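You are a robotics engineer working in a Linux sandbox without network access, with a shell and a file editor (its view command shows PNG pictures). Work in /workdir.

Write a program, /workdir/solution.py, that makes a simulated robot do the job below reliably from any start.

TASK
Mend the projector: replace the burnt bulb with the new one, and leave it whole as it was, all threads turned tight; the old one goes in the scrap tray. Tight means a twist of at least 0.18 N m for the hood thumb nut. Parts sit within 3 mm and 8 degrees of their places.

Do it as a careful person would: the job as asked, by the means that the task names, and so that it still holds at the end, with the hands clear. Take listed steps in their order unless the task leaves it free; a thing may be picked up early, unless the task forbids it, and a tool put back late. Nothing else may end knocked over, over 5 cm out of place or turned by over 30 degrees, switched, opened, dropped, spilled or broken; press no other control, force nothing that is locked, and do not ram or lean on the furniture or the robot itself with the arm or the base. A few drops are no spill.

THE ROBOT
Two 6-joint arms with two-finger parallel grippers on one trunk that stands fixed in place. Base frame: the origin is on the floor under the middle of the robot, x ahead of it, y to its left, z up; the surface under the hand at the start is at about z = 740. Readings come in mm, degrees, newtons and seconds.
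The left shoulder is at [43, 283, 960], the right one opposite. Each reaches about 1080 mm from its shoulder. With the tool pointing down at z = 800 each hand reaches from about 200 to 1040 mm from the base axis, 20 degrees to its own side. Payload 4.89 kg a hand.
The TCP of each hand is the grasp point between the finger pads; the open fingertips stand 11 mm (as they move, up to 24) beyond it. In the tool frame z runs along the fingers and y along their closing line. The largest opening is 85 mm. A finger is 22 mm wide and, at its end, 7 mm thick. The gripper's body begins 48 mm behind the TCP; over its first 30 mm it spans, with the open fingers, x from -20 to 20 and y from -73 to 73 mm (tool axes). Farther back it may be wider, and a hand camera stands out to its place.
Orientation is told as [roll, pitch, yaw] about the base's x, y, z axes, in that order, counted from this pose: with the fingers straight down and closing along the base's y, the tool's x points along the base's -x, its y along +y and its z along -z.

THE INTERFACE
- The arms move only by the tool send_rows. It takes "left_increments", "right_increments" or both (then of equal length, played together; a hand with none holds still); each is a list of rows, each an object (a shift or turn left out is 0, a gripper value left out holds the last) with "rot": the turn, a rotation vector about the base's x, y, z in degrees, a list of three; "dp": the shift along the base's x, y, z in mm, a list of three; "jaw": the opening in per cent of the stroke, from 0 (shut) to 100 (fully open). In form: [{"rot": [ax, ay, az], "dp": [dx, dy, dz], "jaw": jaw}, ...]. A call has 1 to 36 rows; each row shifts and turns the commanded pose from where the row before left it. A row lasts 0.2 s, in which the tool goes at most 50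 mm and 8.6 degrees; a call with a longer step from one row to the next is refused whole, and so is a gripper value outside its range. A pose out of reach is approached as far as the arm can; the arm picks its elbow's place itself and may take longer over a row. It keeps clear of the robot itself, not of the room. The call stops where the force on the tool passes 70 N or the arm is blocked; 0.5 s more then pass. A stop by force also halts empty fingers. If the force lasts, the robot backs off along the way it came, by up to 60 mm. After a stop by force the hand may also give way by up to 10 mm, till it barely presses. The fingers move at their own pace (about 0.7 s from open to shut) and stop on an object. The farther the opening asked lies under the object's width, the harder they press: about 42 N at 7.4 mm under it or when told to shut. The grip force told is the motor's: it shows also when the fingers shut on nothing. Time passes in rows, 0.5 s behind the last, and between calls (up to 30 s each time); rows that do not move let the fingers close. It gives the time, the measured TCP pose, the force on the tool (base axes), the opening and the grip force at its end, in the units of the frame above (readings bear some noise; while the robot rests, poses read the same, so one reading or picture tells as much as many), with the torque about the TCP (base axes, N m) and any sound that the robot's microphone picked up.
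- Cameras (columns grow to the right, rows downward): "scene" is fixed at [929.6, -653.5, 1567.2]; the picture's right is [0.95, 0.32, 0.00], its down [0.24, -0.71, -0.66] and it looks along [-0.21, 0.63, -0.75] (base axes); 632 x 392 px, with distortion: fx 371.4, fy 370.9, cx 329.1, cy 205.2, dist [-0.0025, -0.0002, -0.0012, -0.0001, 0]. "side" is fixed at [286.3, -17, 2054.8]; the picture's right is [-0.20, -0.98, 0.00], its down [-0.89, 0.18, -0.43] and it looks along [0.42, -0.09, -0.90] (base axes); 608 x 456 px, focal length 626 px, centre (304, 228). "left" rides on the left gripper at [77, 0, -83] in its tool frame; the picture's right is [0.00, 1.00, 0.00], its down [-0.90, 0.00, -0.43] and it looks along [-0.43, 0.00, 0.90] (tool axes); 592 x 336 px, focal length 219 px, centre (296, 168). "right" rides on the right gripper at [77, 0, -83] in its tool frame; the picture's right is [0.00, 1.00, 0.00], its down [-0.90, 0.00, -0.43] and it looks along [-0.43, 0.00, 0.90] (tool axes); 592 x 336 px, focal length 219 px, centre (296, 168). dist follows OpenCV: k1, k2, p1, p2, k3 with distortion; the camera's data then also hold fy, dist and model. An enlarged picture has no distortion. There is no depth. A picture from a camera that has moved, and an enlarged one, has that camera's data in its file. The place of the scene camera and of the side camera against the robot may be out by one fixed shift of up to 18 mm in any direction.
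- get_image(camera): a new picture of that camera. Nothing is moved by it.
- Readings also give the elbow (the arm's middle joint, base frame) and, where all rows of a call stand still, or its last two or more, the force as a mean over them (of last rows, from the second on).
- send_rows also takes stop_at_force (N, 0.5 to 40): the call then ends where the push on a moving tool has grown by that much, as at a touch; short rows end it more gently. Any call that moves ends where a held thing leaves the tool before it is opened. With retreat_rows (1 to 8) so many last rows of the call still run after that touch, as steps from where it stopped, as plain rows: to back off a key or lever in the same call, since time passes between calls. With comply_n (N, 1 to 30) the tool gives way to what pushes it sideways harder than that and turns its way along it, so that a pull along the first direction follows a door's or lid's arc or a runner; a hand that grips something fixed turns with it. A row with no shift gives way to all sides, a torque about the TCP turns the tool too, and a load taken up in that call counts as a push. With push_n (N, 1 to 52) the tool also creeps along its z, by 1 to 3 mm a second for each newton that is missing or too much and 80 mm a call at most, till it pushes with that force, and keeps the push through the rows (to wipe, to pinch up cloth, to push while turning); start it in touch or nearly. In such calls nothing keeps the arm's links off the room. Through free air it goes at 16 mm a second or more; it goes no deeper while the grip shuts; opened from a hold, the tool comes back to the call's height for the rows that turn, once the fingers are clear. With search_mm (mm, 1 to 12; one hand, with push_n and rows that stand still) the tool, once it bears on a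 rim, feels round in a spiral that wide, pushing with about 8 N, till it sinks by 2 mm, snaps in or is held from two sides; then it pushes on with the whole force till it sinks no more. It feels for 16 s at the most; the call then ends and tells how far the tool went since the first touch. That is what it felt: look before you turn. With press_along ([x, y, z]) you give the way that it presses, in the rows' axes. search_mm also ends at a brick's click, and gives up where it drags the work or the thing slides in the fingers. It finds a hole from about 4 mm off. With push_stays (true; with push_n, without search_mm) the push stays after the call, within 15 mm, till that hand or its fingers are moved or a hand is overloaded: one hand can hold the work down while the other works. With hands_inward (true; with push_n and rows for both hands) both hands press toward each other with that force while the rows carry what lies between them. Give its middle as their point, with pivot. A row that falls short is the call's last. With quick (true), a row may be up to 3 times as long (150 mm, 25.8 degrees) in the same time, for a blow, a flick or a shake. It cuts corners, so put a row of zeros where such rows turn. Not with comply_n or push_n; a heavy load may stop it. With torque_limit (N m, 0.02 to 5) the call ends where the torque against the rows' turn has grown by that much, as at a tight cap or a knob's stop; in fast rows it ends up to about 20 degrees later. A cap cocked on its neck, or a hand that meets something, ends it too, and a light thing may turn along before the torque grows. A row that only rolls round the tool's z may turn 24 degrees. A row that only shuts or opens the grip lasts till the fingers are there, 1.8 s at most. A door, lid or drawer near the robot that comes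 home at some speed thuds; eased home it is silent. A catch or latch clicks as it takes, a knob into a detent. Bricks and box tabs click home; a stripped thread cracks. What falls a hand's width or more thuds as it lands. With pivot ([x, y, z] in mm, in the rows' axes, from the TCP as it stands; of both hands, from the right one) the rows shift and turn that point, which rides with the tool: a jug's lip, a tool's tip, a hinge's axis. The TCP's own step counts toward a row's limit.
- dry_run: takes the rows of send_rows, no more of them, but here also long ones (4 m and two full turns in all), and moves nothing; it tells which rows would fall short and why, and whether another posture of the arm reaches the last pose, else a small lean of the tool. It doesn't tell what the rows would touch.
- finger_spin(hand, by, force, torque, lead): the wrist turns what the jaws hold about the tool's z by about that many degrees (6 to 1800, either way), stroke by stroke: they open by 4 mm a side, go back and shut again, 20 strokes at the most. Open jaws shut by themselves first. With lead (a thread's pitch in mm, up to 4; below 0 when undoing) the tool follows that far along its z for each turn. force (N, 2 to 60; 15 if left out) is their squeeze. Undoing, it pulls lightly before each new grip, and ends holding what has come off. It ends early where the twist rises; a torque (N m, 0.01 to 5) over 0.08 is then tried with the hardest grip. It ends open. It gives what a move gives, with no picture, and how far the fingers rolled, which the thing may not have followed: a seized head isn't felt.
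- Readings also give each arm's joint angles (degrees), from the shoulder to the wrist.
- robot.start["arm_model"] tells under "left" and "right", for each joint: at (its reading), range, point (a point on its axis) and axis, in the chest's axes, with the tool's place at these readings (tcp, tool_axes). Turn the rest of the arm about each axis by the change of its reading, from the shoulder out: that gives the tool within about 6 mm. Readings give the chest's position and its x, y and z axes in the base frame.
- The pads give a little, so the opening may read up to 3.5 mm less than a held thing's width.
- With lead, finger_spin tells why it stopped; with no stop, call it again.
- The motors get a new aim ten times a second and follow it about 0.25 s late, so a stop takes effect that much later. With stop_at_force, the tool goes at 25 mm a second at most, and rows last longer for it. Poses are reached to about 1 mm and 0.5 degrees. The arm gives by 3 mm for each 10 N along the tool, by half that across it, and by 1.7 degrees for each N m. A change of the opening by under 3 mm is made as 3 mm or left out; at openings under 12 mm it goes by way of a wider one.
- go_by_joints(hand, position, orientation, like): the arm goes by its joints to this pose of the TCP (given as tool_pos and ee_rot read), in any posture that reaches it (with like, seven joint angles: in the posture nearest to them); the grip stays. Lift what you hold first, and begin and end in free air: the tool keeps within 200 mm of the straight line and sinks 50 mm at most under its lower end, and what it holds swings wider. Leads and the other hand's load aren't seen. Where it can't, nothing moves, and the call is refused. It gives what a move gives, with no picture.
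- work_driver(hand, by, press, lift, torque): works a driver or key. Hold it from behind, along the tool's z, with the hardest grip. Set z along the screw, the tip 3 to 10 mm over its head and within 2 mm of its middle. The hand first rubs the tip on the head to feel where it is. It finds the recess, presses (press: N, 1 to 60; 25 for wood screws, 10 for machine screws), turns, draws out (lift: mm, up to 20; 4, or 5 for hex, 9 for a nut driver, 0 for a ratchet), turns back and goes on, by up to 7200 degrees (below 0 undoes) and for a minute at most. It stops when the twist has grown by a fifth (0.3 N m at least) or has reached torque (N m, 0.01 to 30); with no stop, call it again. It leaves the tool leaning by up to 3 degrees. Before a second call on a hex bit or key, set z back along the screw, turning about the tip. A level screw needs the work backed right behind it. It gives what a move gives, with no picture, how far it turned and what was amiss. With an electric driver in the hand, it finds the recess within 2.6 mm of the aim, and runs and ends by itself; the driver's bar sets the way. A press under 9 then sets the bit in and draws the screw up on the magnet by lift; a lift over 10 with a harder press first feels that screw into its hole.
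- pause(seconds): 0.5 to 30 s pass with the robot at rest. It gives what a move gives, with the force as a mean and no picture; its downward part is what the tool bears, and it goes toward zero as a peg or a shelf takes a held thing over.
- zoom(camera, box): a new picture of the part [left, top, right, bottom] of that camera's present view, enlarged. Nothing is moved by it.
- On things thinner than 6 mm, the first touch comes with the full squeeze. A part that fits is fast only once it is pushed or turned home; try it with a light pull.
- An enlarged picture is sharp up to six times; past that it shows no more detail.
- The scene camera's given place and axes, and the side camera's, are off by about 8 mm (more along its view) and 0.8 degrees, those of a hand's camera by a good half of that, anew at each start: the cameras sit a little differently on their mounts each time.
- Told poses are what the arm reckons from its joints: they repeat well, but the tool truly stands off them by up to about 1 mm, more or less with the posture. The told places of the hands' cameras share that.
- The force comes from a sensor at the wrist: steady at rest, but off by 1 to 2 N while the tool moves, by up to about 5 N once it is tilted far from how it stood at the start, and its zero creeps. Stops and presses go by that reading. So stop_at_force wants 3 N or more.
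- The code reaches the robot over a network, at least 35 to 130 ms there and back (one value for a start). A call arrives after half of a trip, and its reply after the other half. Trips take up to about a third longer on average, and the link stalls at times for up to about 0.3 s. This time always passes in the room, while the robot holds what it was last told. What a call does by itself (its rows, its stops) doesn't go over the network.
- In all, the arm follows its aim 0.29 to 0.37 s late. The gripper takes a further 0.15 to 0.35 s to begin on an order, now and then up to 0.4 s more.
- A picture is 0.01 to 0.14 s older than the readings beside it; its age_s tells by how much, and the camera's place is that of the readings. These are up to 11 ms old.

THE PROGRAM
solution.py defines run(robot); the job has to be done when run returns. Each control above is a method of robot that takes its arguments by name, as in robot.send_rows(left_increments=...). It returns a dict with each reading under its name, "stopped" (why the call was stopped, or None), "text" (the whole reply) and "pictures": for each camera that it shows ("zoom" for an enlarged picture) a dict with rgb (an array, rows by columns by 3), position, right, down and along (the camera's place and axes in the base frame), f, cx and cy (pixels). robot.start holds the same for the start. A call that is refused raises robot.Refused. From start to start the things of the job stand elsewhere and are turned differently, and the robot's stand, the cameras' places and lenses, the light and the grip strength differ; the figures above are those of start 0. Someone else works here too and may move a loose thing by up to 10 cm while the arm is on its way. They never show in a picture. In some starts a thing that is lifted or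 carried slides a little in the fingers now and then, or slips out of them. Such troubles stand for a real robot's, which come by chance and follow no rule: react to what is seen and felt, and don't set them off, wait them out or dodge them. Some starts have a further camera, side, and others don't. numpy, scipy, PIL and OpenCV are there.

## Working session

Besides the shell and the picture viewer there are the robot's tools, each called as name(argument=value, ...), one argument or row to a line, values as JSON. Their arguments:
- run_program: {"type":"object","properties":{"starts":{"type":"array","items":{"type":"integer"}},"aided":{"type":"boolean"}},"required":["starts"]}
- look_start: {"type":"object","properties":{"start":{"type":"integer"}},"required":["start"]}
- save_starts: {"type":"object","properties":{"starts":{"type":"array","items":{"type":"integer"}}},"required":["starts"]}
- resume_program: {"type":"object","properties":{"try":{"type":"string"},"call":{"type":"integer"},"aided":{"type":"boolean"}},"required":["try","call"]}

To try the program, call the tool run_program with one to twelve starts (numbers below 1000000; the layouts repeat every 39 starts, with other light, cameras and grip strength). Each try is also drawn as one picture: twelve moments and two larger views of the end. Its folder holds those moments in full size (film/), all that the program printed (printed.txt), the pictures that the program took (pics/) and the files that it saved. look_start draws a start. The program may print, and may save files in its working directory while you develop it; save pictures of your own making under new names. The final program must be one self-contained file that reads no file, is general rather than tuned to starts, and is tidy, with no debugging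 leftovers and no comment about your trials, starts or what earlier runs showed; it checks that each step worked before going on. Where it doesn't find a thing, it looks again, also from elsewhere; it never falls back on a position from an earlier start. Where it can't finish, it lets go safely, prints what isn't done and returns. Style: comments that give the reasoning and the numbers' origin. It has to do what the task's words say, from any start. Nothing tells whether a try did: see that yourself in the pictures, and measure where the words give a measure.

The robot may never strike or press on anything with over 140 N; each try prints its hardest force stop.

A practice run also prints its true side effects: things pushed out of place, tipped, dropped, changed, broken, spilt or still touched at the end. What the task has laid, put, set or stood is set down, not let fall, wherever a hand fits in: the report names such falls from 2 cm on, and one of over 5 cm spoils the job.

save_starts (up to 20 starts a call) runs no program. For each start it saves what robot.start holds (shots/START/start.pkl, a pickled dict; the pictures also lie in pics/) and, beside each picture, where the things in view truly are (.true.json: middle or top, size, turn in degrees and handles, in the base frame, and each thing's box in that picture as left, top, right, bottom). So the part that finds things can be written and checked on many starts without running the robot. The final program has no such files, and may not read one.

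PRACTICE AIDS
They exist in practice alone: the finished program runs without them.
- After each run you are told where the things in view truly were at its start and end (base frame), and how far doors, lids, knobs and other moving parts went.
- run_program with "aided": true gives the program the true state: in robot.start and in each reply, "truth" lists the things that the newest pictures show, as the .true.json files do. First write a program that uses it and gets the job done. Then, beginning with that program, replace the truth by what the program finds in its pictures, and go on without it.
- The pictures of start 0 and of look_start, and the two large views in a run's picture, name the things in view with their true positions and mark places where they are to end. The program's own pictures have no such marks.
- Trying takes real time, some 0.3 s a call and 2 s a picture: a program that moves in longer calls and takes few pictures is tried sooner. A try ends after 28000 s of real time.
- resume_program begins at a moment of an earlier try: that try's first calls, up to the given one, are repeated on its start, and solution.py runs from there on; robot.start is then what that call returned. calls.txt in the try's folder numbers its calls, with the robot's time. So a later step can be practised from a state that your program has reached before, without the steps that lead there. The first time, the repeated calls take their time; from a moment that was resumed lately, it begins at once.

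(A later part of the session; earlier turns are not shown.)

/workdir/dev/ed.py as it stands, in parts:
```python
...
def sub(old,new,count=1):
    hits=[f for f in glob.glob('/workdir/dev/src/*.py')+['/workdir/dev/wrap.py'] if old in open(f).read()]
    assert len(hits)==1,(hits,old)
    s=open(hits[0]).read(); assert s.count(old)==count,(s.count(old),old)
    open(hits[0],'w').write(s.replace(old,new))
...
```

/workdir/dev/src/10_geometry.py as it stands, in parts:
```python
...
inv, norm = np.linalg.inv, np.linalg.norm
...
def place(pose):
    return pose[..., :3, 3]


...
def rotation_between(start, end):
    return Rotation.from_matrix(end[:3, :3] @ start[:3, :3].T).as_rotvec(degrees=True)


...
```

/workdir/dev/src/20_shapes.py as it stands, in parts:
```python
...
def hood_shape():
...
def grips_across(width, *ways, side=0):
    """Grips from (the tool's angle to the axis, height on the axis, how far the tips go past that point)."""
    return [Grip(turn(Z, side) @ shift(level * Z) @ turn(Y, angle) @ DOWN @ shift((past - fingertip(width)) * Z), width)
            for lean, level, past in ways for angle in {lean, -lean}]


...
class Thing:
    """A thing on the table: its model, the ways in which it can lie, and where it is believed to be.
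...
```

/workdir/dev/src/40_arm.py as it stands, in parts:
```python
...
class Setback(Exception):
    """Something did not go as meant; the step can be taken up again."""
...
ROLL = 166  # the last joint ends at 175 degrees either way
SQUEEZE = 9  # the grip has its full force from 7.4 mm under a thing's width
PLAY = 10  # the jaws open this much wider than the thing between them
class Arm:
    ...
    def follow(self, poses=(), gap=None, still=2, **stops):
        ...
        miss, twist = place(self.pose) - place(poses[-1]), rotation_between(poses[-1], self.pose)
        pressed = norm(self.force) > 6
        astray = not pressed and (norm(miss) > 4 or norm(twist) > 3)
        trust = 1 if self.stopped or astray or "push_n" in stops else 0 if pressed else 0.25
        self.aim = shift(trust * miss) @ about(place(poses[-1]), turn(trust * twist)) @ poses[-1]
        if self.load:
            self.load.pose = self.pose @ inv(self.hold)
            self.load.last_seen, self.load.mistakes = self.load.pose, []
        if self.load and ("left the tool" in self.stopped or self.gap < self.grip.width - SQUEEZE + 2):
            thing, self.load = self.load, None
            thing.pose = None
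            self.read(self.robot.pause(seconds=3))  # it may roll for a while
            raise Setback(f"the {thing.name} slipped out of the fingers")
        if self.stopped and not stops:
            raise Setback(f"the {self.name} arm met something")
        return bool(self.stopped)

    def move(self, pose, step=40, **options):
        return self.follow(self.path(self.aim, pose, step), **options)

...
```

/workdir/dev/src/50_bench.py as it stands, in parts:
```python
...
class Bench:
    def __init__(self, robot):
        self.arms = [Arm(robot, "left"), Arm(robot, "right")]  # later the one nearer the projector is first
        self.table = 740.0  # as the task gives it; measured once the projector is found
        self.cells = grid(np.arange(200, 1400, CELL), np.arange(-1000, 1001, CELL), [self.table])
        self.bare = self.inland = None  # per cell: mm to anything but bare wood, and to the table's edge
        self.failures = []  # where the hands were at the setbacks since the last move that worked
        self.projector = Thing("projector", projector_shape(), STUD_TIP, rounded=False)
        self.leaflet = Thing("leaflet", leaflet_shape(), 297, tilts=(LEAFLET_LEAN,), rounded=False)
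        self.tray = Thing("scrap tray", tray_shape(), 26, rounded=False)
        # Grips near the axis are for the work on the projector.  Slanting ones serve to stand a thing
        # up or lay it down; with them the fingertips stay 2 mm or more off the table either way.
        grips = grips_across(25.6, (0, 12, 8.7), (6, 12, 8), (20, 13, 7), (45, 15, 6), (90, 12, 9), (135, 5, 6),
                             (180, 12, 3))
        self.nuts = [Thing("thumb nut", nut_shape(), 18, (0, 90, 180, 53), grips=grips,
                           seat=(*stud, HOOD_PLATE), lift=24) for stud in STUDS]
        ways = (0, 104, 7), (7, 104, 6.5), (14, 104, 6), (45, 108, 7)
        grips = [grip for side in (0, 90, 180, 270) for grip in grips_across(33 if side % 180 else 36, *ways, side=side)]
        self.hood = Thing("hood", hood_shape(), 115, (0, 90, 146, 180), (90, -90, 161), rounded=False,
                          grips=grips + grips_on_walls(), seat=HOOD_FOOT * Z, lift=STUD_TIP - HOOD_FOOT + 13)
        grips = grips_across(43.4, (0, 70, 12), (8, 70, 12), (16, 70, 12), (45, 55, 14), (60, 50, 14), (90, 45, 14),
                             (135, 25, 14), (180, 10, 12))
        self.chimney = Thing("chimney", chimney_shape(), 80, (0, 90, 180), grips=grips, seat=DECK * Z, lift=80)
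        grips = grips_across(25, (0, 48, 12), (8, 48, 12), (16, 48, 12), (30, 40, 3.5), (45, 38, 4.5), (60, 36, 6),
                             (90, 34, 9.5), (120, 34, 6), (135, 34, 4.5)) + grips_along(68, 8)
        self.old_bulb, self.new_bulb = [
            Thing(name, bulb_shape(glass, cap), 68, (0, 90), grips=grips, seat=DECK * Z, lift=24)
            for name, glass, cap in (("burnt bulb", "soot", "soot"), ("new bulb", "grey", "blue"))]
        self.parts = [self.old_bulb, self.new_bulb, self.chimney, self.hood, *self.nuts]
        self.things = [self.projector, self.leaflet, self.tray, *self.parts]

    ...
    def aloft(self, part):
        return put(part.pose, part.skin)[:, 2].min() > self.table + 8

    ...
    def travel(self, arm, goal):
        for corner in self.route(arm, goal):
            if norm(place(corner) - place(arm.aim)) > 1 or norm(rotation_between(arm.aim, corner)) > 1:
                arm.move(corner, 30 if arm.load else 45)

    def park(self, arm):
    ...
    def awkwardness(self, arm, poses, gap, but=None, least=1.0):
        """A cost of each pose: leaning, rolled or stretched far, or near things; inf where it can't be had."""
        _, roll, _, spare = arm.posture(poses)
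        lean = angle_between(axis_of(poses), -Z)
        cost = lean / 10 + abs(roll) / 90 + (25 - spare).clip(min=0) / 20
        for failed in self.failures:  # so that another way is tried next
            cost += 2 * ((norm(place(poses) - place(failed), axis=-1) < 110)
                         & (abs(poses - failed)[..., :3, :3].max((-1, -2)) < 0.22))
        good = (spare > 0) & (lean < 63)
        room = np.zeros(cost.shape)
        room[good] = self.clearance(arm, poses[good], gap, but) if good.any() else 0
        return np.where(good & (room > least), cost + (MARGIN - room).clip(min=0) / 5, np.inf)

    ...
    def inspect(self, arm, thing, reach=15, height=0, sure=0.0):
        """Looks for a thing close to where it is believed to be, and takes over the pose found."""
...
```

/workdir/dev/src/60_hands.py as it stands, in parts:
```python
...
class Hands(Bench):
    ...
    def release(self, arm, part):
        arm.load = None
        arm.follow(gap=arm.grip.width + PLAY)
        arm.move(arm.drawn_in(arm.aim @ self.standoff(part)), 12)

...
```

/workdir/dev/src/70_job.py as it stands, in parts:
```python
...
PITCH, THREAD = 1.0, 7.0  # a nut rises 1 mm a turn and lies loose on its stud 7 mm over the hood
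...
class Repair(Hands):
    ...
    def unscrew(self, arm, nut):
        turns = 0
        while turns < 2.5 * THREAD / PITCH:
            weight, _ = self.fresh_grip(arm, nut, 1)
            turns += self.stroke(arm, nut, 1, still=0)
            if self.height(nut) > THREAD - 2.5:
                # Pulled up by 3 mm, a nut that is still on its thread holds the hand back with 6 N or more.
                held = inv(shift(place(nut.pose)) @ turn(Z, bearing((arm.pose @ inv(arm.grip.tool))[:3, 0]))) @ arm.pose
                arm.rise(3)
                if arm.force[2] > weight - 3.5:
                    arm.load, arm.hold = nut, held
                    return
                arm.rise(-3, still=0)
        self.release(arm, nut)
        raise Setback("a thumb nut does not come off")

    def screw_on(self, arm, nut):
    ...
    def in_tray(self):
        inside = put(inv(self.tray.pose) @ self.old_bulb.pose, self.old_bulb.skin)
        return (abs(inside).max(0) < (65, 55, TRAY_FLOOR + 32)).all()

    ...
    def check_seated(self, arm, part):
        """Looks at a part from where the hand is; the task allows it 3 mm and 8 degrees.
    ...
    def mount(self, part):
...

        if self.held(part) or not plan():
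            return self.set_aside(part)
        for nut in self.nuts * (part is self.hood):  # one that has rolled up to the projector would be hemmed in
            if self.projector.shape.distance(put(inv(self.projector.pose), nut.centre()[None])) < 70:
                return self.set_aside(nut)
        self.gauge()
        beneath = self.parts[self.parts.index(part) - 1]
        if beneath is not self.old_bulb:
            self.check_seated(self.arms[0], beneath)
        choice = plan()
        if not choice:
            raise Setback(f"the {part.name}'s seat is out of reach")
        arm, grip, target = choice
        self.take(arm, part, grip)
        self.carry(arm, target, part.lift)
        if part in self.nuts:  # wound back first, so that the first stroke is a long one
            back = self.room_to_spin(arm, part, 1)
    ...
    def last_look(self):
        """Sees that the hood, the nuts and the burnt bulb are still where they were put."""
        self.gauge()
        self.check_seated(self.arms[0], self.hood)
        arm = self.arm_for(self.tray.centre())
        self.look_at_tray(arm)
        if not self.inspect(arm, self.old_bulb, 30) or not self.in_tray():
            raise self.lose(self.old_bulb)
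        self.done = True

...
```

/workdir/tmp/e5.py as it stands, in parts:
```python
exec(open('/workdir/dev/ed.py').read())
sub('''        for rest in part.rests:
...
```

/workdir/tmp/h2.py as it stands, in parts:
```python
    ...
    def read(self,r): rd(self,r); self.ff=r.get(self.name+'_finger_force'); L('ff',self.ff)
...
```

```bash
cd /workdir/dev; cat build.sh; cat wrap.py; cat drop.py; echo ------; cat drop2.py; echo -----; cat ed.py; cat gtest.py; cat lg
```

```text
#!/bin/bash
cd /workdir; cat dev/src/[0-8]*.py > solution.py
[ "$1" = final ] || cat dev/wrap.py $1 >> solution.py
python3 -m py_compile solution.py && wc -l solution.py

# ===================== DEV WRAPPER =====================
import sys,os,pickle,time,traceback,functools
_run=run
def run(robot):
    np.set_printoptions(precision=1,suppress=True,linewidth=200)
    out=sys.stdout; log=open('log.txt','w',buffering=1); S=dict(t=0,truth={},depth=0,n=0,calls=0,job=None); REC=[]; said=[]
    class Tee:
        def write(s,x):
            if x.strip(): log.write(f"## {S['t']:.0f} {x}\n"); said.append(f"{S['t']:.0f}:{x}")
        def flush(s): pass
    def L(*a): log.write(f"{S['t']:5.0f} "+' '*S['depth']+' '.join(map(str,a))+'\n')
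    def P(T): return 'None' if T is None else f"{place(T)} tilt{angle_between(axis_of(T),Z):.0f} b{bearing(axis_of(T)) if abs(T[2,2])<.99 else bearing(T[:3,0]):.0f}"
    class R:
        start=robot.start; Refused=robot.Refused
        def __getattr__(s,n):
            def f(**k):
                r=getattr(robot,n)(**k); S['calls']+=1
                S['t']=r.get('time',S['t'])
                if r.get('truth') is not None: S['truth']=r['truth']
                if n=='send_rows':
                    a=[x for x in k if x.endswith('increments')][0]; h=a.split('_')[0]; rows=k[a]; g=lambda x:np.array(r.get(h+'_'+x))
                    L('.',S['calls'],h[0],len(rows),{x:v for x,v in k.items() if x!=a} or '',g('tool_pos'),g('ee_rot'),'F',g('wrist_force'),'Tz',g('wrist_torque')[2],'g',g('finger_gap'),(r['stopped'] or '')[:75],r.get('heard') or '')
                return r
            return f
    NAMES={'thumb nut':'hood thumb nut','hood':'lamp hood','chimney':'lamp chimney','projector':'projector body'}
    def err(th):
        c=[t for t in S['truth'] if t['name']==NAMES.get(th.name,th.name) and 'centre' in t]
        if not c or th.name=='leaflet': return ''
        if th.pose is None: return 'true '+str([(t['centre'],t['tilt']) for t in c])
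        m=th.centre() if th.name!='projector' else place(th.pose@shift((0,-62,69)))
        t=min(c,key=lambda t:norm(t['centre']-m)); return f"err {m-t['centre']} truetilt {t['tilt']}"
    def show(x):
        if isinstance(x,(Thing,Arm)): return x.name
        if isinstance(x,np.ndarray): return P(x) if x.shape==(4,4) else str(x) if x.size<5 else '[]'
        if isinstance(x,Grip): return f'grip{tilt_of(x.tool@DOWN):.0f}w{x.width:.0f}'
        if isinstance(x,tuple): return '('+', '.join(map(show,x))+')'
        return f'{x:.2f}' if isinstance(x,float) else type(x).__name__ if isinstance(x,View) else str(x)
    def trace(cls,name,enter=True):
        f=getattr(cls,name)
        @functools.wraps(f)
        def g(self,*a,**k):
            S['job']=self if isinstance(self,Bench) else S['job']
            if enter: L('>',name,*map(show,a))
            S['depth']+=1; t0=time.process_time(); old=S.get('ctx'); S['ctx']=name
            th=[x for x in a if isinstance(x,Thing)] or [x.load for x in a if isinstance(x,Arm) and x.load]
            if th: S['thing']=th[0].name
            try: r=f(self,*a,**k)
            finally: S['depth']-=1; S['ctx']=old
            dt=time.process_time()-t0
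            if name=='plan' and r: L('<plan',a[0].name,r[0].name,f'grip{angle_between(axis_of(r[1].tool),-Z):.0f} ->',P(r[2]),f'cpu{dt:.1f}')
            elif not enter: L('<',name,*[x.name for x in th[:1]],show(r),*([P(th[0].pose),err(th[0])] if th else []),f'cpu{dt:.1f}')
            return r
        setattr(cls,name,g)
    for n in 'survey seek gauge take set_aside set_down mount scrap unscrew screw_on insert press_home pull_out park vantage withdraw rummage'.split():
        if hasattr(Repair,n): trace(Repair,n)
    for n in 'inspect spot measure_hold plan'.split(): trace(Repair,n,False)
    G=globals(); _loc=locate; _tm=true_mount; _vi=View.__init__
    def vi(self,picture,hand,mount,gap,white):
        _vi(self,picture,hand,mount,gap,white); self.no=S['calls']
        j=S['job']; REC.append(dict(no=self.no,jpg=cv2.imencode('.png',picture['rgb'])[1],pic={k:picture[k] for k in('f','cx','cy')},hand=hand,mount=mount,gap=gap,white=white,ctx=S.get('ctx'),thing=S.get('thing'),truth=S['truth'],poses=[t.pose for t in j.things],table=j.table,loc=[]))
    View.__init__=vi
    def loc(sights,pose,pivot,reach):
        f=_loc(sights,pose,pivot,reach); d=inv(pivot)@f.pose@inv(pose)@pivot
        L('locate',sights[0].view.no,np.array(reach,float),'->',np.r_[place(d),rotation_between(np.eye(4),d)],f'e{f.edges:.2f} c{f.colours:.2f}')
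        [r for r in REC if r['no']==sights[0].view.no][-1]['loc'].append(dict(pose=pose,pivot=pivot,reach=reach,found=tuple(f),step=sights[0].shape.step))
        return f
    def tm(v,t):
        m=_tm(v,t); L('mount',None if m is None else np.r_[place(inv(t)@m),rotation_between(np.eye(4),inv(t)@m)]); return m
    G['locate']=loc; G['true_mount']=tm
    sys.stdout=Tee()
    try:
        if 'hook' in G: hook(S,L)
        _run(R())
    except Exception:
        log.write(traceback.format_exc()); said.append(traceback.format_exc()[-700:])
    finally:
        sys.stdout=out; j=S['job']; pickle.dump(dict(rec=REC,bare=j.bare,inland=j.inland,poses=[t.pose for t in j.things],aims=[(a.name,a.aim) for a in j.arms],start={k:v for k,v in robot.start.items()}),open('data.pkl','wb')); log.close()
    print(' | '.join(said).replace('A thumb nut is turned to','T').replace('Setback: ','!').replace('The projector is mended.','OK')[-900:])
def hook(S,L):
    """my own test of the recovery: the fingers are opened at random moments of a carry"""
    f=Arm.follow; st={}
    def follow(self,poses=(),gap=None,still=2,**k):
        rng=st.setdefault('rng',np.random.default_rng(int(abs(self.pose[:3,3].sum()*1000))+SEED))
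        if self.load and len(poses)>2 and st.get('n',0)<4:
            for i,p in enumerate(poses[:-1]):
                th=self.load; old=th.pose; th.pose=p@inv(self.hold); low=put(th.pose,th.skin)[:,2].min(); ok=low>752 and not S['job'].seated(th,16); th.pose=old
                if ok and rng.random()<RATE.get(th.name,.03):
                    f(self,poses[:i+1],None,0,**k); st['n']=st.get('n',0)+1; print(f'DROP {th.name} {th.centre().round()}')
                    f(self,(),self.grip.width+3,0); f(self,(),self.grip.width-SQUEEZE); return f(self,poses[i+1:],None,still,**k)
        return f(self,poses,gap,still,**k)
    Arm.follow=follow
SEED=0
RATE={'thumb nut':.012,'hood':.012,'chimney':.02}
------
def hook(S,L):
    """my own test of the recovery: the hood is let go on the level part of its high carry, other parts anywhere"""
    f=Arm.follow; st={}
    def follow(self,poses=(),gap=None,still=2,**k):
        rng=st.setdefault('rng',np.random.default_rng(int(abs(self.pose[:3,3].sum()*1000))+SEED))
        if self.load and len(poses)>2 and st.get('n',0)<4:
            for i,p in enumerate(poses[:-1]):
                th=self.load; old=th.pose; th.pose=p@inv(self.hold); low=put(th.pose,th.skin)[:,2].min(); ok=low>752 and not S['job'].seated(th,16); th.pose=old
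                rate=RATE.get(th.name,.02)
                if th.name=='hood': rate=(not st.get('h'))*(low>870 and norm(place(poses[-1]-poses[0])[:2])>100)/(len(poses)-1-i)
                if ok and rng.random()<rate:
                    st['h']=st.get('h') or th.name=='hood'
                    f(self,poses[:i+1],None,0,**k); st['n']=st.get('n',0)+1; print(f'DROP {th.name} {th.centre().round()}')
                    f(self,(),self.grip.width+3,0); f(self,(),self.grip.width-SQUEEZE); return f(self,poses[i+1:],None,still,**k)
        return f(self,poses,gap,still,**k)
    Arm.follow=follow
SEED=1
RATE={'thumb nut':.012,'chimney':.015}
-----
import glob
def sub(old,new,count=1):
    hits=[f for f in glob.glob('/workdir/dev/src/*.py')+['/workdir/dev/wrap.py'] if old in open(f).read()]
    assert len(hits)==1,(hits,old)
    s=open(hits[0]).read(); assert s.count(old)==count,(s.count(old),old)
    open(hits[0],'w').write(s.replace(old,new))
def swap(start,end,new):
    """replace from `start` up to (not including) `end`"""
    hits=[f for f in glob.glob('/workdir/dev/src/*.py') if start in open(f).read()]
    assert len(hits)==1,(hits,start)
    s=open(hits[0]).read(); i=s.index(start); j=s.index(end,i+1) if end else len(s)
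    open(hits[0],'w').write(s[:i]+new+s[j:])
"""guesses on recorded seek views"""
exec(open('/workdir/dev/recs.py').read())
import multiprocessing as mp
def one(p):
    D,j=load_run(p); out=[]
    for r in D['rec']:
        if r['ctx']!='seek' or r['no']<int(sys.argv[2]) or len(out)>=int(sys.argv[3]): continue
        set_state(j,r); v=view_of(r)
        for t in j.things:
            if t.pose is not None: continue
            c=[x for x in r['truth'] if x['name']==NAMES.get(t.name,t.name) and 'centre' in x and all(o.pose is None or norm(o.centre()-x['centre'])>8 for o in j.things if o.name==t.name)]
            if not c or t not in j.parts or j.projector.pose is None: continue
            t.last_seen=r['hand']; t0=time.process_time(); g=sorted(j.guesses(v,t),key=lambda x:-x[0])[:5]
            out.append(f"{p.split('/')[-1].replace('start','')}:{r['no']} {t.name} t{c[0]['tilt']} "+' '.join(f"{s:.2f}/{norm(place(q@t.middle)-c[0]['centre']):.0f}/t{tilt_of(q):.0f}" for s,q in g)+f' {time.process_time()-t0:.0f}s')
    return out
print('\n'.join(sum(mp.Pool(2).map(one,sorted(glob.glob('/workdir/runs/'+sys.argv[1])),1),[])))
#!/bin/bash
# lg run t0 t1 [all]
awk -v a=$2 -v b=$3 '{t=$1; if(t=="##")t=$2; if(t+0>=a&&t+0<=b)print}' /workdir/runs/$1/log.txt | grep -v '> park' | if [ -n "$4" ]; then cat; else grep -v '^ *[0-9]* *\. '; fi | sed 's/  */ /g; s/\[ /[/g; s/ \]/]/g; s/the force on the tool changed.*/FORCE/; s/stopped in row/row/; s/ cpu0\.[0-9]//; s/-0\.\([] ]\)/0.\1/g' | cut -c1-170
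```

```bash
cd /workdir/dev; cat sim.py; cat regress.py; cat recs.py; cat show2.py; ls ../runs | tail -30
```

```text
"""kinematic simulator: planning / routing only.  usage: sim.py first last [pslip pmove] [v]"""
exec(open('/workdir/dev/lib.py').read())
import io,contextlib,traceback
START=pickle.load(open('/workdir/runs/012_start5/data.pkl','rb'))['start']
class FakeRobot:
    class Refused(Exception): pass
    start=START
W=dict(rng=None,pslip=0,pmove=0,job=None,v=False)
def P(T): return 'None' if T is None else f"{place(T).round()} tilt{angle_between(axis_of(T),Z):.0f} b{bearing(axis_of(T)) if abs(T[2,2])<.99 else bearing(T[:3,0]):.0f}"
def drop(job,th,at,spread,keep=False):
    rng=W['rng']
    for k in range(500):
        a=rng.uniform(0,360); p=np.r_[at[:2],740]+turn(Z,a)[:3,0]*rng.uniform(0.3*keep,1)*(spread+k*(not keep))
        if keep: pose=shift((*(p-at)[:2],0))@about(at,turn(Z,rng.uniform(-25,25)))@th.pose
        else:
            rest=th.rests[1] if 'bulb' in th.name else th.rests[rng.integers(len(th.rests))]
            pose=shift(p)@turn(Z,rng.uniform(0,360))@rest
        pts=put(pose,th.shape.skin(6))
        if all(s.distance(put(inv(q),pts)).min()>(20 if keep else 0.5) for s,q in job.others(th)) and job.inland[norm(job.cells-p,axis=1).argmin()]>30: return pose
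    return th.pose
def follow(self,poses=(),gap=None,still=2,**stops):
    job=W['job']
    if gap is not None: self.gap=gap
    poses=np.array(poses)
    if len(poses):
        if self.spare(poses).min()<-4: print('REACH',round(self.spare(poses).min()),[f.name for f in traceback.extract_stack()[-5:-1]])
        dist=norm(place(poses[-1])-place(self.aim))
        if self.load and dist>15 and W['rng'].random()<W['pslip']*dist/300:
            self.aim=self.pose=poses[W['rng'].integers(len(poses))]; th,self.load=self.load,None; th.pose=self.pose@inv(self.hold)
            th.true=job.seat_of(th) if job.seated(th,th.lift-10) else drop(job,th,th.centre(),20 if th is job.hood else 120)
            th.pose,th.last_seen=None,th.pose; raise Setback(f'the {th.name} slipped to {P(th.true)}')
        self.aim=self.pose=poses[-1]
    if self.load: self.load.pose=self.pose@inv(self.hold)
    self.stopped=''; return False
Arm.follow=follow
class Sim(Repair):
    def survey(s):
        rng=W['rng']
        while True:
            x,y=rng.choice([730,780,830,880]),rng.choice([52,102,152,202,252])
            if (x,y)!=(880,52) or rng.random()<.5: break
        s.projector.pose=shift((x,y,740))
        s.leaflet.pose=shift((x+rng.uniform(235,265),y+rng.uniform(-170,20),740))@turn(Z,rng.uniform(-12,12))@s.leaflet.rests[0]
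        while True:
            t=np.array([rng.uniform(680,954),y-rng.uniform(325,480),740]); s.tray.pose=shift(t)@turn(Z,rng.uniform(0,180)); pts=put(s.tray.pose,s.tray.skin)
            if t[1]>-385 and abs(t[0]-x)<130 and all(h.distance(put(inv(q),pts)).min()>20 for h,q in s.others(s.tray)): break
        c=s.cells; s.inland=np.minimum(425-abs(c[:,0]-x+10),695-abs(c[:,1]-y+12)).clip(min=0); s.bare=s.inland.copy()
        for h,q in s.others(): s.bare=np.minimum(s.bare,h.distance(put(inv(q),c+10*Z)))
        for p in s.parts: p.pose=None if p is s.new_bulb else s.seat_of(p)
        while True:
            p=np.array([rng.uniform(max(534,x-200),910),rng.uniform(max(-256,y-380),min(148,y)),740]); pose=shift(p)@turn(Z,rng.uniform(0,360))@s.new_bulb.rests[1]
            if all(h.distance(put(inv(q)@pose,s.new_bulb.skin)).min()>25 for h,q in s.others()) and not (p[0]>x and p[1]>y-250): break
        s.new_bulb.pose=pose; s.surveyed=True
        print('layout',x,y,'tray',t[:2].round(),'bulb',p[:2].round(),round(bearing(axis_of(pose))))
        for a,(arm,pose) in zip(s.arms,s.lookouts()): a.aim=a.pose=pose
        s.gauge()
    def gauge(s):
        tips=put(s.projector.pose,np.c_[STUDS,[STUD_TIP+8]*2]); s.vantage(s.arms[0],tips.mean(0),70,tips)
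    def inspect(s,arm,th,reach=15,height=0,sure=0):
        if sys._getframe(1).f_code.co_name in('take','look_at_tray','glance_at_tray') and reach>10 and not s.seated(th) and not (th is s.tray and s.old_bulb in s.finished) and W['rng'].random()<W['pmove']:
            th.true=drop(s,th,th.centre(),100,True); th.moved=1; print('moved',th.name,P(th.true)); return False
        return True
    def seek(s,*things):
        for t in [t for t in things if t.pose is None]:
            arm=s.arm_for(place(t.last_seen)); s.call_in(arm); s.travel(arm,arm.drawn_in(shift((*place(t.last_seen)[:2],1040))@DOWN)); t.pose=t.true
    def lose(s,t):
        if not getattr(t,'moved',0): t.true=t.pose
        t.moved=0; return super().lose(t)
    def measure_hold(s,arm): pass
    def shut(s,arm,part): arm.gap=arm.grip.width
    def lower(s,arm,target,slow):
        arm.move(shift((7*(arm.load in s.nuts and target[2,3]>800))*Z)@target@arm.hold); return 0
    def unscrew(s,arm,nut):
        s.fresh_grip(arm,nut,1); t=s.stroke(arm,nut,1)
        if t<.5: print('short stroke',round(t,2))
        arm.load,arm.hold=nut,arm.grip.tool
    def screw_on(s,arm,nut):
        arm.load,nut.pose=None,s.seat_of(nut); t=s.stroke(arm,nut,-1)
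        if t<.5: print('short stroke',round(t,2))
        return True
    def pull_out(s,arm): pass
    def press_home(s,arm): return True
    def take(s,arm,part,grip):
        W["n"]+=1
        if W["n"]>(22 if not W["pslip"] else 45): raise RuntimeError("loop "+part.name)
        if W['v']: print('take',arm.name,part.name,P(part.pose),'grip',round(angle_between(axis_of(grip.tool),-Z)),grip.width)
        super().take(arm,part,grip)
    def set_down(s,arm,target,*a):
        if W['v']: print('  set_down',P(target))
        super().set_down(arm,target,*a)
def one(seed):
    W['rng']=np.random.default_rng(seed); W['n']=0; job=W['job']=Sim(FakeRobot()); out=io.StringIO(); t0=time.process_time()
    with contextlib.redirect_stdout(out):
        try: job.work(); job.withdraw()
        except RuntimeError as e: print(e)
        except Exception: traceback.print_exc(file=out)
    return seed,len(job.finished)==6,W['n'],time.process_time()-t0,out.getvalue()
if __name__=='__main__':
    import multiprocessing as mp
    a=sys.argv[1:]; W['v']='v' in a; a=[x for x in a if x!='v']
    if len(a)>2: W['pslip'],W['pmove']=float(a[2]),float(a[3])
    R=mp.Pool(2).map(one,range(int(a[0]),int(a[1])),1)
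    for seed,ok,n,t,out in R:
        lines=out.strip().split('\n'); odd=[l for l in lines[1:] if not any(k in l for k in('slipped','moved','not where'))]
        if W['v']: print(seed,ok,n,out)
        elif not ok or odd: print(seed,'ok' if ok else 'FAIL',n,lines[0][7:],'|',' | '.join(dict.fromkeys(odd if ok else lines[1:]))[-170:].replace('Setback: ',''))
    print('ok',sum(r[1] for r in R),'of',len(R),'takes',np.bincount([r[2] for r in R])[10:],'cpu',np.mean([r[3] for r in R]).round(1))
"""regress.py glob [every]: re-run recorded locate calls from jittered starts"""
exec(open('/workdir/dev/recs.py').read())
import multiprocessing as mp
def one(p):
    D,job=load_run(p); rng=np.random.default_rng(1); out=[]
    for r in D['rec']:
        if not r['loc'] or r['no']>560: continue
        l=r['loc'][0]; set_state(job,r); t=thing_of(job,r,l); ref=l['found'][0]
        if t is not None and t in job.parts:
            tr=truth_of(r,t,place(ref))
            if tr is None or norm(place(ref@t.middle)-tr['centre'])>4 or abs(tilt_of(ref)-tr['tilt'])>5: continue
        v=view_of(r); s=sight_of(job,r,l,v); res=[]
        for k in range(3):
            j=rng.uniform(-1,1,6)*np.minimum(np.array(l['reach'])*.5,s.shape.spacing())
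            M=l['pivot']@shift(j[:3])@turn(j[3:])@inv(l['pivot'])
            f=locate([s],M@l['pose'],M@l['pivot'],l['reach']); res.append((place(f.pose@(t.middle if t else np.eye(4))),f.edges,f.colours))
        P=np.array([x[0] for x in res])
        out.append((p.split('/')[-1].replace('start',''),r['no'],r['ctx'],t.name if t else 'stud',norm(np.ptp(P,axis=0)),[x[1] for x in res],[x[2] for x in res]))
    return out
if __name__=='__main__':
    R=sum(mp.Pool(2).map(one,sorted(glob.glob('/workdir/runs/'+sys.argv[1])),1),[]); pickle.dump(R,open('/workdir/tmp/regress.pkl','wb'))
    for key in sorted({(r[3],r[2]) for r in R}):
        S=[r for r in R if (r[3],r[2])==key]; e=np.array([r[5] for r in S]); c=np.array([r[6] for r in S]); d=np.array([r[4] for r in S]); w=S[e.min(1).argmin()]; u=S[d.argmax()]
        print(f'{key[0]:11s}{key[1][:7]:8s}n{len(S):3d} e',np.percentile(e,[0,5,50]),'c',np.percentile(c,[0,5]),'spread',np.percentile(d,[50,90,100]),f'{w[0]}:{w[1]} {u[0]}:{u[1]}')
exec(open('/workdir/dev/lib.py').read())
class FakeRobot:
    class Refused(Exception): pass
    def __init__(s,start): s.start=start
def load_run(path):
    D=pickle.load(open(path+'/data.pkl','rb')); job=Repair(FakeRobot(D['start'])); job.bare=D['bare']; job.inland=D['inland']; return D,job
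def view_of(r):
    rgb=cv2.imdecode(r['jpg'],1); return View(dict(r['pic'],rgb=rgb),r['hand'],r['mount'],r['gap'],r['white'])
def set_state(job,r):
    for t,p in zip(job.things,r['poses']): t.pose=p
    job.table=r['table']; job.cells[:,2]=r['table']
def thing_of(job,r,l):
    c=[t for t in job.things if t.shape.step==l['step']]
    if not c: return None
    n=[t for t in c if t.name==r['thing']] or c
    return min(n,key=lambda t:1e6 if t.pose is None else norm(place(t.pose)-place(l['pose'])))
def sight_of(job,r,l,v):
    t=thing_of(job,r,l)
    if t is None: return Sight(v,stud_shape())
    return Sight(v,t.shape) if r['ctx'] in('measure_grip','measure_hold','gauge') else job.sight(v,t)
NAMES={'thumb nut':'hood thumb nut','hood':'lamp hood','chimney':'lamp chimney','projector':'projector body'}
def collect(runs,name,pred=lambda r,job:True):
    out=[]
    for p in runs:
        D,job=load_run(p)
        for r in D['rec']:
            if r['thing']==name and r['loc'] and r['ctx']!='gauge':
                set_state(job,r)
                if pred(r,job):
                    v=view_of(r); s=sight_of(job,r,r['loc'][0],v); out.append((p,r,s))
    return out
def tune(items,make,p0,steps,leeway=(2,2,.3,0,0,1),rounds=2):
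    def sc(p):
        sh=make(**p); return np.mean([fit([Sight(s.view,sh,s.others)],pose,shift(place(pose)),leeway).edges for s,pose in items])
    p=dict(p0); best=sc(p); print('start',best)
    for k in range(rounds):
        for n,st in steps.items():
            vals=[p[n]+st*i/2**k for i in (-3,-2,-1,0,1,2,3)]; s=np.array([sc(dict(p,**{n:v})) for v in vals]); sm=np.convolve(np.pad(s,1,'edge'),[.25,.5,.25],'valid')
            p[n]=round(vals[sm.argmax()],2); print(n,p[n],s)
    return p
def sheet(ims,n=None,size=(510,290)):
    ims=[cv2.resize(im,size,interpolation=cv2.INTER_AREA) for im in ims]; n=n or (len(ims) if len(ims)<=3 else 2 if len(ims)==4 else 3)
    while len(ims)%n: ims.append(0*ims[0])
    cv2.imwrite('/workdir/tmp/show.png',np.vstack([np.hstack(ims[i:i+n]) for i in range(0,len(ims),n)]))
def truth_of(r,th,near):
    c=[t for t in r['truth'] if t['name']==NAMES.get(th.name,th.name) and 'centre' in t]
    return min(c,key=lambda t:norm(t['centre']-near)) if c else None
"""show2.py run:no run:no ...   (run like 013_0)"""
exec(open('/workdir/dev/recs.py').read())
ims=[]; cache={}
for a in sys.argv[1:]:
    run,no=a.split(':'); path='/workdir/runs/'+run.replace('_','_start')
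    if path not in cache: cache[path]=load_run(path)
    D,job=cache[path]
    for r in D['rec']:
        if r['no']!=int(no): continue
        v=view_of(r); set_state(job,r); im=np.ascontiguousarray(cv2.imdecode(r['jpg'],1)[...,::-1])
        txt=f"{a} {r['ctx']} {r['thing']}"
        for l,col in zip(r['loc'],[(0,255,0),(255,0,255),(0,255,255),(255,255,255)]):
            draw(sight_of(job,r,l,v),l['found'][0],im,col); txt+=f" e{l['found'][1]:.2f}c{l['found'][2]:.2f}"
        cv2.putText(im,txt,(4,14),0,.5,(0,0,0),3); cv2.putText(im,txt,(4,14),0,.5,(255,255,255),1); ims.append(im)
sheet(ims)
016_start51
016_start55
016_start57
016_start58
017_start78
017_start79
017_start80
017_start82
017_start83
017_start84
017_start86
017_start87
017_start90
017_start92
017_start94
017_start96
018_start122
018_start161
018_start44
018_start5
018_start78
018_start80
018_start83
018_start94
019_start122
019_start78
019_start80
019_start83
019_start86
019_start92
```

```bash
cd /workdir; cat > tmp/e20.py <<'EOF'
exec(open('/workdir/dev/ed.py').read())
sub("SQUEEZE = 9  # the grip has its full force from 7.4 mm under a thing's width",
    "SQUEEZE = 12  # the grip has its full force from 7.4 mm under a thing's width, and the pads give by 3.5 mm")
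sub("self.gap < self.grip.width - SQUEEZE + 2)", "self.gap < self.grip.width - 6.5)")
sub('''            raise Setback(f"the {self.name} arm met something")
        return bool(self.stopped)''','''            raise Setback(f"the {self.name} arm met something")
        if astray and norm(miss) > 12 and not self.stopped:
            raise Setback(f"the {self.name} arm fell short")
        return bool(self.stopped)''')
sub('''            if norm(place(corner) - place(arm.aim)) > 1 or norm(rotation_between(arm.aim, corner)) > 1:
                arm.move(corner, 30 if arm.load else 45)
''','''            start = arm.aim
            if norm(place(corner - start)) < 1 and norm(rotation_between(start, corner)) < 1:
                continue
            # On the way down among the things, the hand feels for any that is not as believed.
            low = corner[2, 3] < min(start[2, 3] - 1, self.table + 260)
            if arm.move(corner, 30 if arm.load else 45, **({"stop_at_force": 15} if low else {})):
                arm.move(start)
                raise Setback(f"the {arm.name} hand met something")
''')
sub('''        cost = lean / 10 + abs(roll) / 90 + (25 - spare).clip(min=0) / 20
        for failed in self.failures:  # so that another way is tried next
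            cost += 2 * ((norm(place(poses) - place(failed), axis=-1) < 110)
                         & (abs(poses - failed)[..., :3, :3].max((-1, -2)) < 0.22))
        good = (spare > 0) & (lean < 63)
''','''        # Where a hand has just failed, another way is tried next.
        tries = sum((norm(place(poses - failed), axis=-1) < 110)
                    & (abs(poses - failed)[..., :3, :3].max((-1, -2)) < 0.22) for failed in self.failures)
        cost = lean / 10 + abs(roll) / 90 + (25 - spare).clip(min=0) / 20 + 2 * tries
        good = (spare > 0) & (lean < 63) & (tries < 3)
''')
sub('''        ways = (0, 104, 7), (7, 104, 6.5), (14, 104, 6), (45, 108, 7)
        grips = [grip for side in (0, 90, 180, 270) for grip in grips_across(33 if side % 180 else 36, *ways, side=side)]
        self.hood = Thing("hood", hood_shape(), 115, (0, 90, 146, 180), (90, -90, 161), rounded=False,''',
'''        ways = (0, 104, 7), (7, 104, 6.5), (14, 104, 6), (45, 108, 7), (60, 109, 7)
        grips = [grip for side, width in ((0, 36), (90, 33), (180, 36), (270, 33))
                 for grip in grips_across(width, *ways, side=side)]
        self.hood = Thing("hood", hood_shape(), 115, (0, 90, 146, 180), (161,), rounded=False,''')
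sub('''        if beneath is not self.old_bulb:
''','''        if beneath is not self.old_bulb and not self.aloft(part):
''')
sub('''        if not self.inspect(arm, self.old_bulb, 30) or not self.in_tray():''',
    '''        if not any(self.inspect(arm, self.old_bulb, reach) for reach in (8, 30)) or not self.in_tray():''')
sub('''        while turns < 2.5 * THREAD / PITCH:
            weight''','''        while turns < 1.6 * THREAD / PITCH:
            weight''')
sub('''        self.release(arm, nut)
        raise Setback("a thumb nut does not come off")''','''        self.release(arm, nut)
        self.check_seated(arm, nut)
        raise Setback("a thumb nut does not come off")''')
EOF
python3 tmp/e20.py; grep -h -B1 '< inspect hood' runs/01[5-9]*/log.txt | grep -A1 locate | grep -v '^--' | paste - - | sed 's/  */ /g' | awk '{for(i=1;i<=NF;i++) if($i ~ /^e0|^e1/) {e=$i; c=$(i+1)}; ok=($0 ~ /True/); t=$0; sub(/.*tilt/,"",t); print ok, substr(e,2,3)}' | sort | uniq -c
```

```text
      1 0 0.0
      1 0 0.1
      1 0 0.2
     15 0 0.3
     23 0 0.4
     38 0 0.5
     39 0 0.6
     19 0 0.7
      1 1 0.4
     19 1 0.6
     42 1 0.7
    173 1 0.8
    176 1 0.9
```

```bash
cd /workdir; grep -n '##' runs/017_start78/log.txt | cut -c1-150; grep -n '##' runs/017_start82/log.txt | cut -c1-150; grep -h -B1 '< inspect hood' runs/01[5-9]*/log.txt | grep -A1 locate | grep -v '^--' | paste - - | sed 's/  */ /g' | grep -E 'e0\.[5-7]' | sed 's/.*->//; s/cpu.*//' | cut -c1-170 | head -40
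```

```text
217:## 357 DROP hood [808.  69. 950.]
220:## 364 Setback: the hood slipped out of the fingers.
314:## 1045 Setback: the chimney is not where it was.
318:## 1052 Setback: the left arm met something.
393:## 1224 Setback: the left arm met something.
403:## 1232 Setback: the left arm met something.
416:## 1236 Setback: the burnt bulb is not where it was.
482:## 1383 Setback: the burnt bulb is not where it was.
585:## 1604 Setback: the burnt bulb is not where it was.
651:## 1743 Setback: the burnt bulb is not where it was.
657:## 1751 Not done, not in its final place: burnt bulb, new bulb, chimney, hood, thumb nut, thumb nut.
201:## 333 Setback: the hood slipped out of the fingers.
228:## 407 DROP hood [864. 220. 951.]
231:## 414 Setback: the hood slipped out of the fingers.
393:## 1160 DROP burnt bulb [698. 117. 880.]
396:## 1166 Setback: the burnt bulb slipped out of the fingers.
509:## 1307 DROP new bulb [789.  92. 950.]
512:## 1314 Setback: the new bulb slipped out of the fingers.
725:## 1613 A thumb nut is turned to 0.28 N m.
766:## 1647 DROP thumb nut [905. 256. 900.]
769:## 1654 Setback: the thumb nut slipped out of the fingers.
853:## 1824 A thumb nut is turned to 0.35 N m.
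886:## 1859 The projector is mended.
 [-0.3 0.4 0. -0. 0. -0. ] e0.79 c1.00	 711 < inspect hood True [729.9 52.6 772.7] tilt0 b0 err [-0.1 -0.4 -0.8] truetilt 0 
 [-0.1 -0. 0. -0. 0. -0. ] e0.79 c1.00	 310 < inspect hood True [729.7 101.9 772.3] tilt0 b-0 err [-0.3 -0.1 -1.2] truetilt 0 
 [ 0.3 -0.1 0. 0. 0. -0.1] e0.74 c1.00	 316 < inspect hood True [730. 101.9 772.3] tilt0 b-0 err [ 0. -0.1 -1.2] truetilt 0 
 [-0.1 0.2 -0. -0. 0. 0.2] e0.79 c1.00	 340 < inspect hood True [519.9 290.2 739.3] tilt0 b-1 err [-0.1 0.2 -0.2] truetilt 0 
 [-0.1 0.8 0. 0. -0. -0.1] e0.72 c1.00	 664 < inspect hood True [506.9 252.8 739.3] tilt0 b-176 err [-1.1 -0.2 -0.2] truetilt 0 
 [ 0.2 -0.1 0. 0. 0. -0. ] e0.74 c1.00	 318 < inspect hood True [830. 201.7 772.5] tilt0 b-0 err [ 0. -0.3 -1. ] truetilt 0 
 [ 0.4 -0.3 -0. 0. 0. 0.1] e0.75 c1.00	 327 < inspect hood True [879.9 101.5 773.1] tilt0 b-0 err [-0.1 -0.5 -0.4] truetilt 0 
 [-0.4 0.3 -0. -0. 0. -0.1] e0.79 c1.00	 341 < inspect hood True [879.8 101. 773.4] tilt0 b-0 err [-1.2 -1. -0.1] truetilt 0 
 [-1.2 0.4 -0. -0. 0. -0.2] e0.67 c1.00	 363 < inspect hood True [880.1 100.4 773.4] tilt0 b-0 err [-0.9 -1.6 -0.1] truetilt 0 
 [ 0.2 0.1 -0. 0. -0. -0.2] e0.75 c1.00	 384 < inspect hood True [880. 101.2 773.4] tilt0 b-1 err [ 0. -0.8 -0.1] truetilt 0 
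 [ 0.5 0.2 -0. -0. 0. 0. ] e0.78 c1.00	 397 < inspect hood True [879.8 101.7 773.4] tilt0 b-1 err [-0.2 -0.3 -0.1] truetilt 0 
 [-0.6 -0.3 -0. 0. -0. 0.2] e0.60 c1.00	 403 < inspect hood True [880.2 101.1 773.4] tilt0 b-0 err [ 0.2 -0.9 -0.1] truetilt 0 
 [ 0.2 -0.3 0. 0. -0. -0.2] e0.75 c1.00	 340 < inspect hood True [880.2 201.9 772.9] tilt0 b-0 err [ 0.2 -0.1 -0.6] truetilt 0 
 [-0.4 -0.3 0. -0. -0. -0. ] e0.73 c1.00	 382 < inspect hood True [879.7 202.1 772.8] tilt0 b-0 err [-0.3 0.1 -0.7] truetilt 0 
 [-0.5 -1.2 0.7 -1.3 -3. 0.2] e0.61 c1.00	 335 < inspect hood False [879.9 202.1 774.9] tilt0 b-0 err [-0.1 0.1 1.4] truetilt 0 
 [ 0.1 0. 0. -0. -0. -0. ] e0.77 c1.00	 387 < inspect hood True [880.2 201.7 772.6] tilt0 b1 err [ 0.2 -0.3 -0.9] truetilt 0 
 [ 17.8 -28.6 -14.3 -0.2 3.6 0.9] e0.62 c1.00	 345 < inspect hood False [846.3 409.5 786.8] tilt90 b10 err [ 5. 48. -10.2] truetilt 146 
 [ 22. 1.4 -15.9 -0. -14.8 -0.3] e0.73 c1.00	 375 < inspect hood False [858.6 362. 786.8] tilt90 b11 err [ 17. 2. -10.2] truetilt 146 
 [25.2 -0.2 -2.5 -0. -2.4 -0.4] e0.60 c1.00	 375 < inspect hood False [836.6 359. 786.8] tilt90 b11 err [ -5. -1. -10.2] truetilt 146 
 [ 18.2 -7.8 -20.7 0.1 -1.3 2.4] e0.76 c1.00	 405 < inspect hood True [858.6 378.6 786.8] tilt90 b10 err [ 17.1 18. -10.2] truetilt 146 
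 [ -9.8 5.4 9.6 -0.8 -28.3 5.5] e0.53 c1.00	 1082 < inspect hood False [852.6 364.3 786.8] tilt90 b4 err [ 12. -3. -10.2] truetilt 146 
 [ 12.9 -5. -6.8 0.3 -21. 1.2] e0.66 c1.00	 1082 < inspect hood False [846.3 409.5 786.8] tilt90 b10 err [ 5. 48. -10.2] truetilt 146 
 [ 12.4 1.4 -11.4 -0. 14. -0.4] e0.62 c1.00	 1114 < inspect hood False [859.6 362. 786.8] tilt90 b11 err [ 18. 2. -10.2] truetilt 146 
 [27.4 0.7 -4.5 0. 14.8 -1.2] e0.61 c1.00	 1114 < inspect hood False [837.7 357.3 786.8] tilt90 b12 err [ -4. -2. -10.2] truetilt 146 
 [ 12.4 14.4 -17. 0. 12.6 0.9] e0.72 c1.00	 1144 < inspect hood True [856.9 387.4 786.8] tilt90 b10 err [ 15.5 26.7 -10.2] truetilt 146 
 [ 8.6 -22.5 -5.2 0.2 12.6 1.4] e0.63 c1.00	 1165 < inspect hood False [846.3 408.5 786.8] tilt90 b10 err [ 5. 47. -10.2] truetilt 146 
 [ 16.7 0.3 -15.5 0. 13.6 1.8] e0.66 c1.00	 1198 < inspect hood False [859.3 364.5 786.8] tilt90 b10 err [ 18. 3. -10.2] truetilt 146 
 [23.9 0.6 -1.1 -0. -5.8 -1.1] e0.62 c0.95	 1198 < inspect hood False [837.7 357.3 786.8] tilt90 b12 err [ -4. -2. -10.2] truetilt 146 
 [-3.4 22.9 -0. -0. -0. 0.9] e0.65 c1.00	 1227 < inspect hood True [857.3 385.7 786.8] tilt90 b10 err [ 15.9 25. -10.2] truetilt 146 
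 [ -0.4 0.6 3.1 -0.8 -17.5 6. ] e0.54 c1.00	 1244 < inspect hood False [853.6 365.3 786.8] tilt90 b3 err [ 13. -3. -10.2] truetilt 146 
 [ 12.5 1.6 -4.7 -0.8 -20.5 6.4] e0.53 c1.00	 1244 < inspect hood False [852.5 365.8 786.8] tilt90 b2 err [ 12. -3. -10.2] truetilt 146 
 [ 15. 0.5 -14.5 -0. -1.9 -0.4] e0.63 c1.00	 1276 < inspect hood False [859.6 363. 786.8] tilt90 b11 err [ 18. 3. -10.2] truetilt 146 
 [25.3 -0.1 -2.7 0. 15. -0.4] e0.60 c1.00	 1276 < inspect hood False [837.6 359. 786.8] tilt90 b11 err [ -4. -1. -10.2] truetilt 146 
 [ -3.5 -23.7 7. -0. -15. 2.1] e0.72 c1.00	 1306 < inspect hood False [857.1 407.9 786.8] tilt90 b8 err [ 16. 45. -10.2] truetilt 146 
 [ 18.6 5.8 -17.5 0.1 -11.7 0.9] e0.71 c1.00	 1355 < inspect hood False [861.3 363.5 786.8] tilt90 b10 err [ 20. 2. -10.2] truetilt 146 
 [ 7. 2.3 4.5 -0. -15.9 7.2] e0.60 c1.00	 1355 < inspect hood False [853.6 367.3 786.8] tilt90 b3 err [ 13. -1. -10.2] truetilt 146 
 [ 40.6 45.7 -30.7 0.3 13.3 1.6] e0.50 c1.00	 1388 < inspect hood False [854.3 360.5 786.8] tilt90 b10 err [ 13. -1. -10.2] truetilt 146 
 [ 14. 7.8 -7.3 0.2 -19. 2.8] e0.53 c1.00	 1420 < inspect hood False [851. 362.7 786.8] tilt90 b7 err [ 10. -1. -10.2] truetilt 146 
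 [-19.4 -6.8 14.5 -0. 4. -2.4] e0.59 c1.00	 1420 < inspect hood False [843. 394.9 786.8] tilt90 b13 err [ 1. 37. -10.2] truetilt 146 
 [ 9.4 1.1 -10.7 -0. -6. 3.2] e0.58 c1.00	 1478 < inspect hood False [861. 369.7 786.8] tilt90 b7 err [ 20. 6. -10.2] truetilt 146 
```

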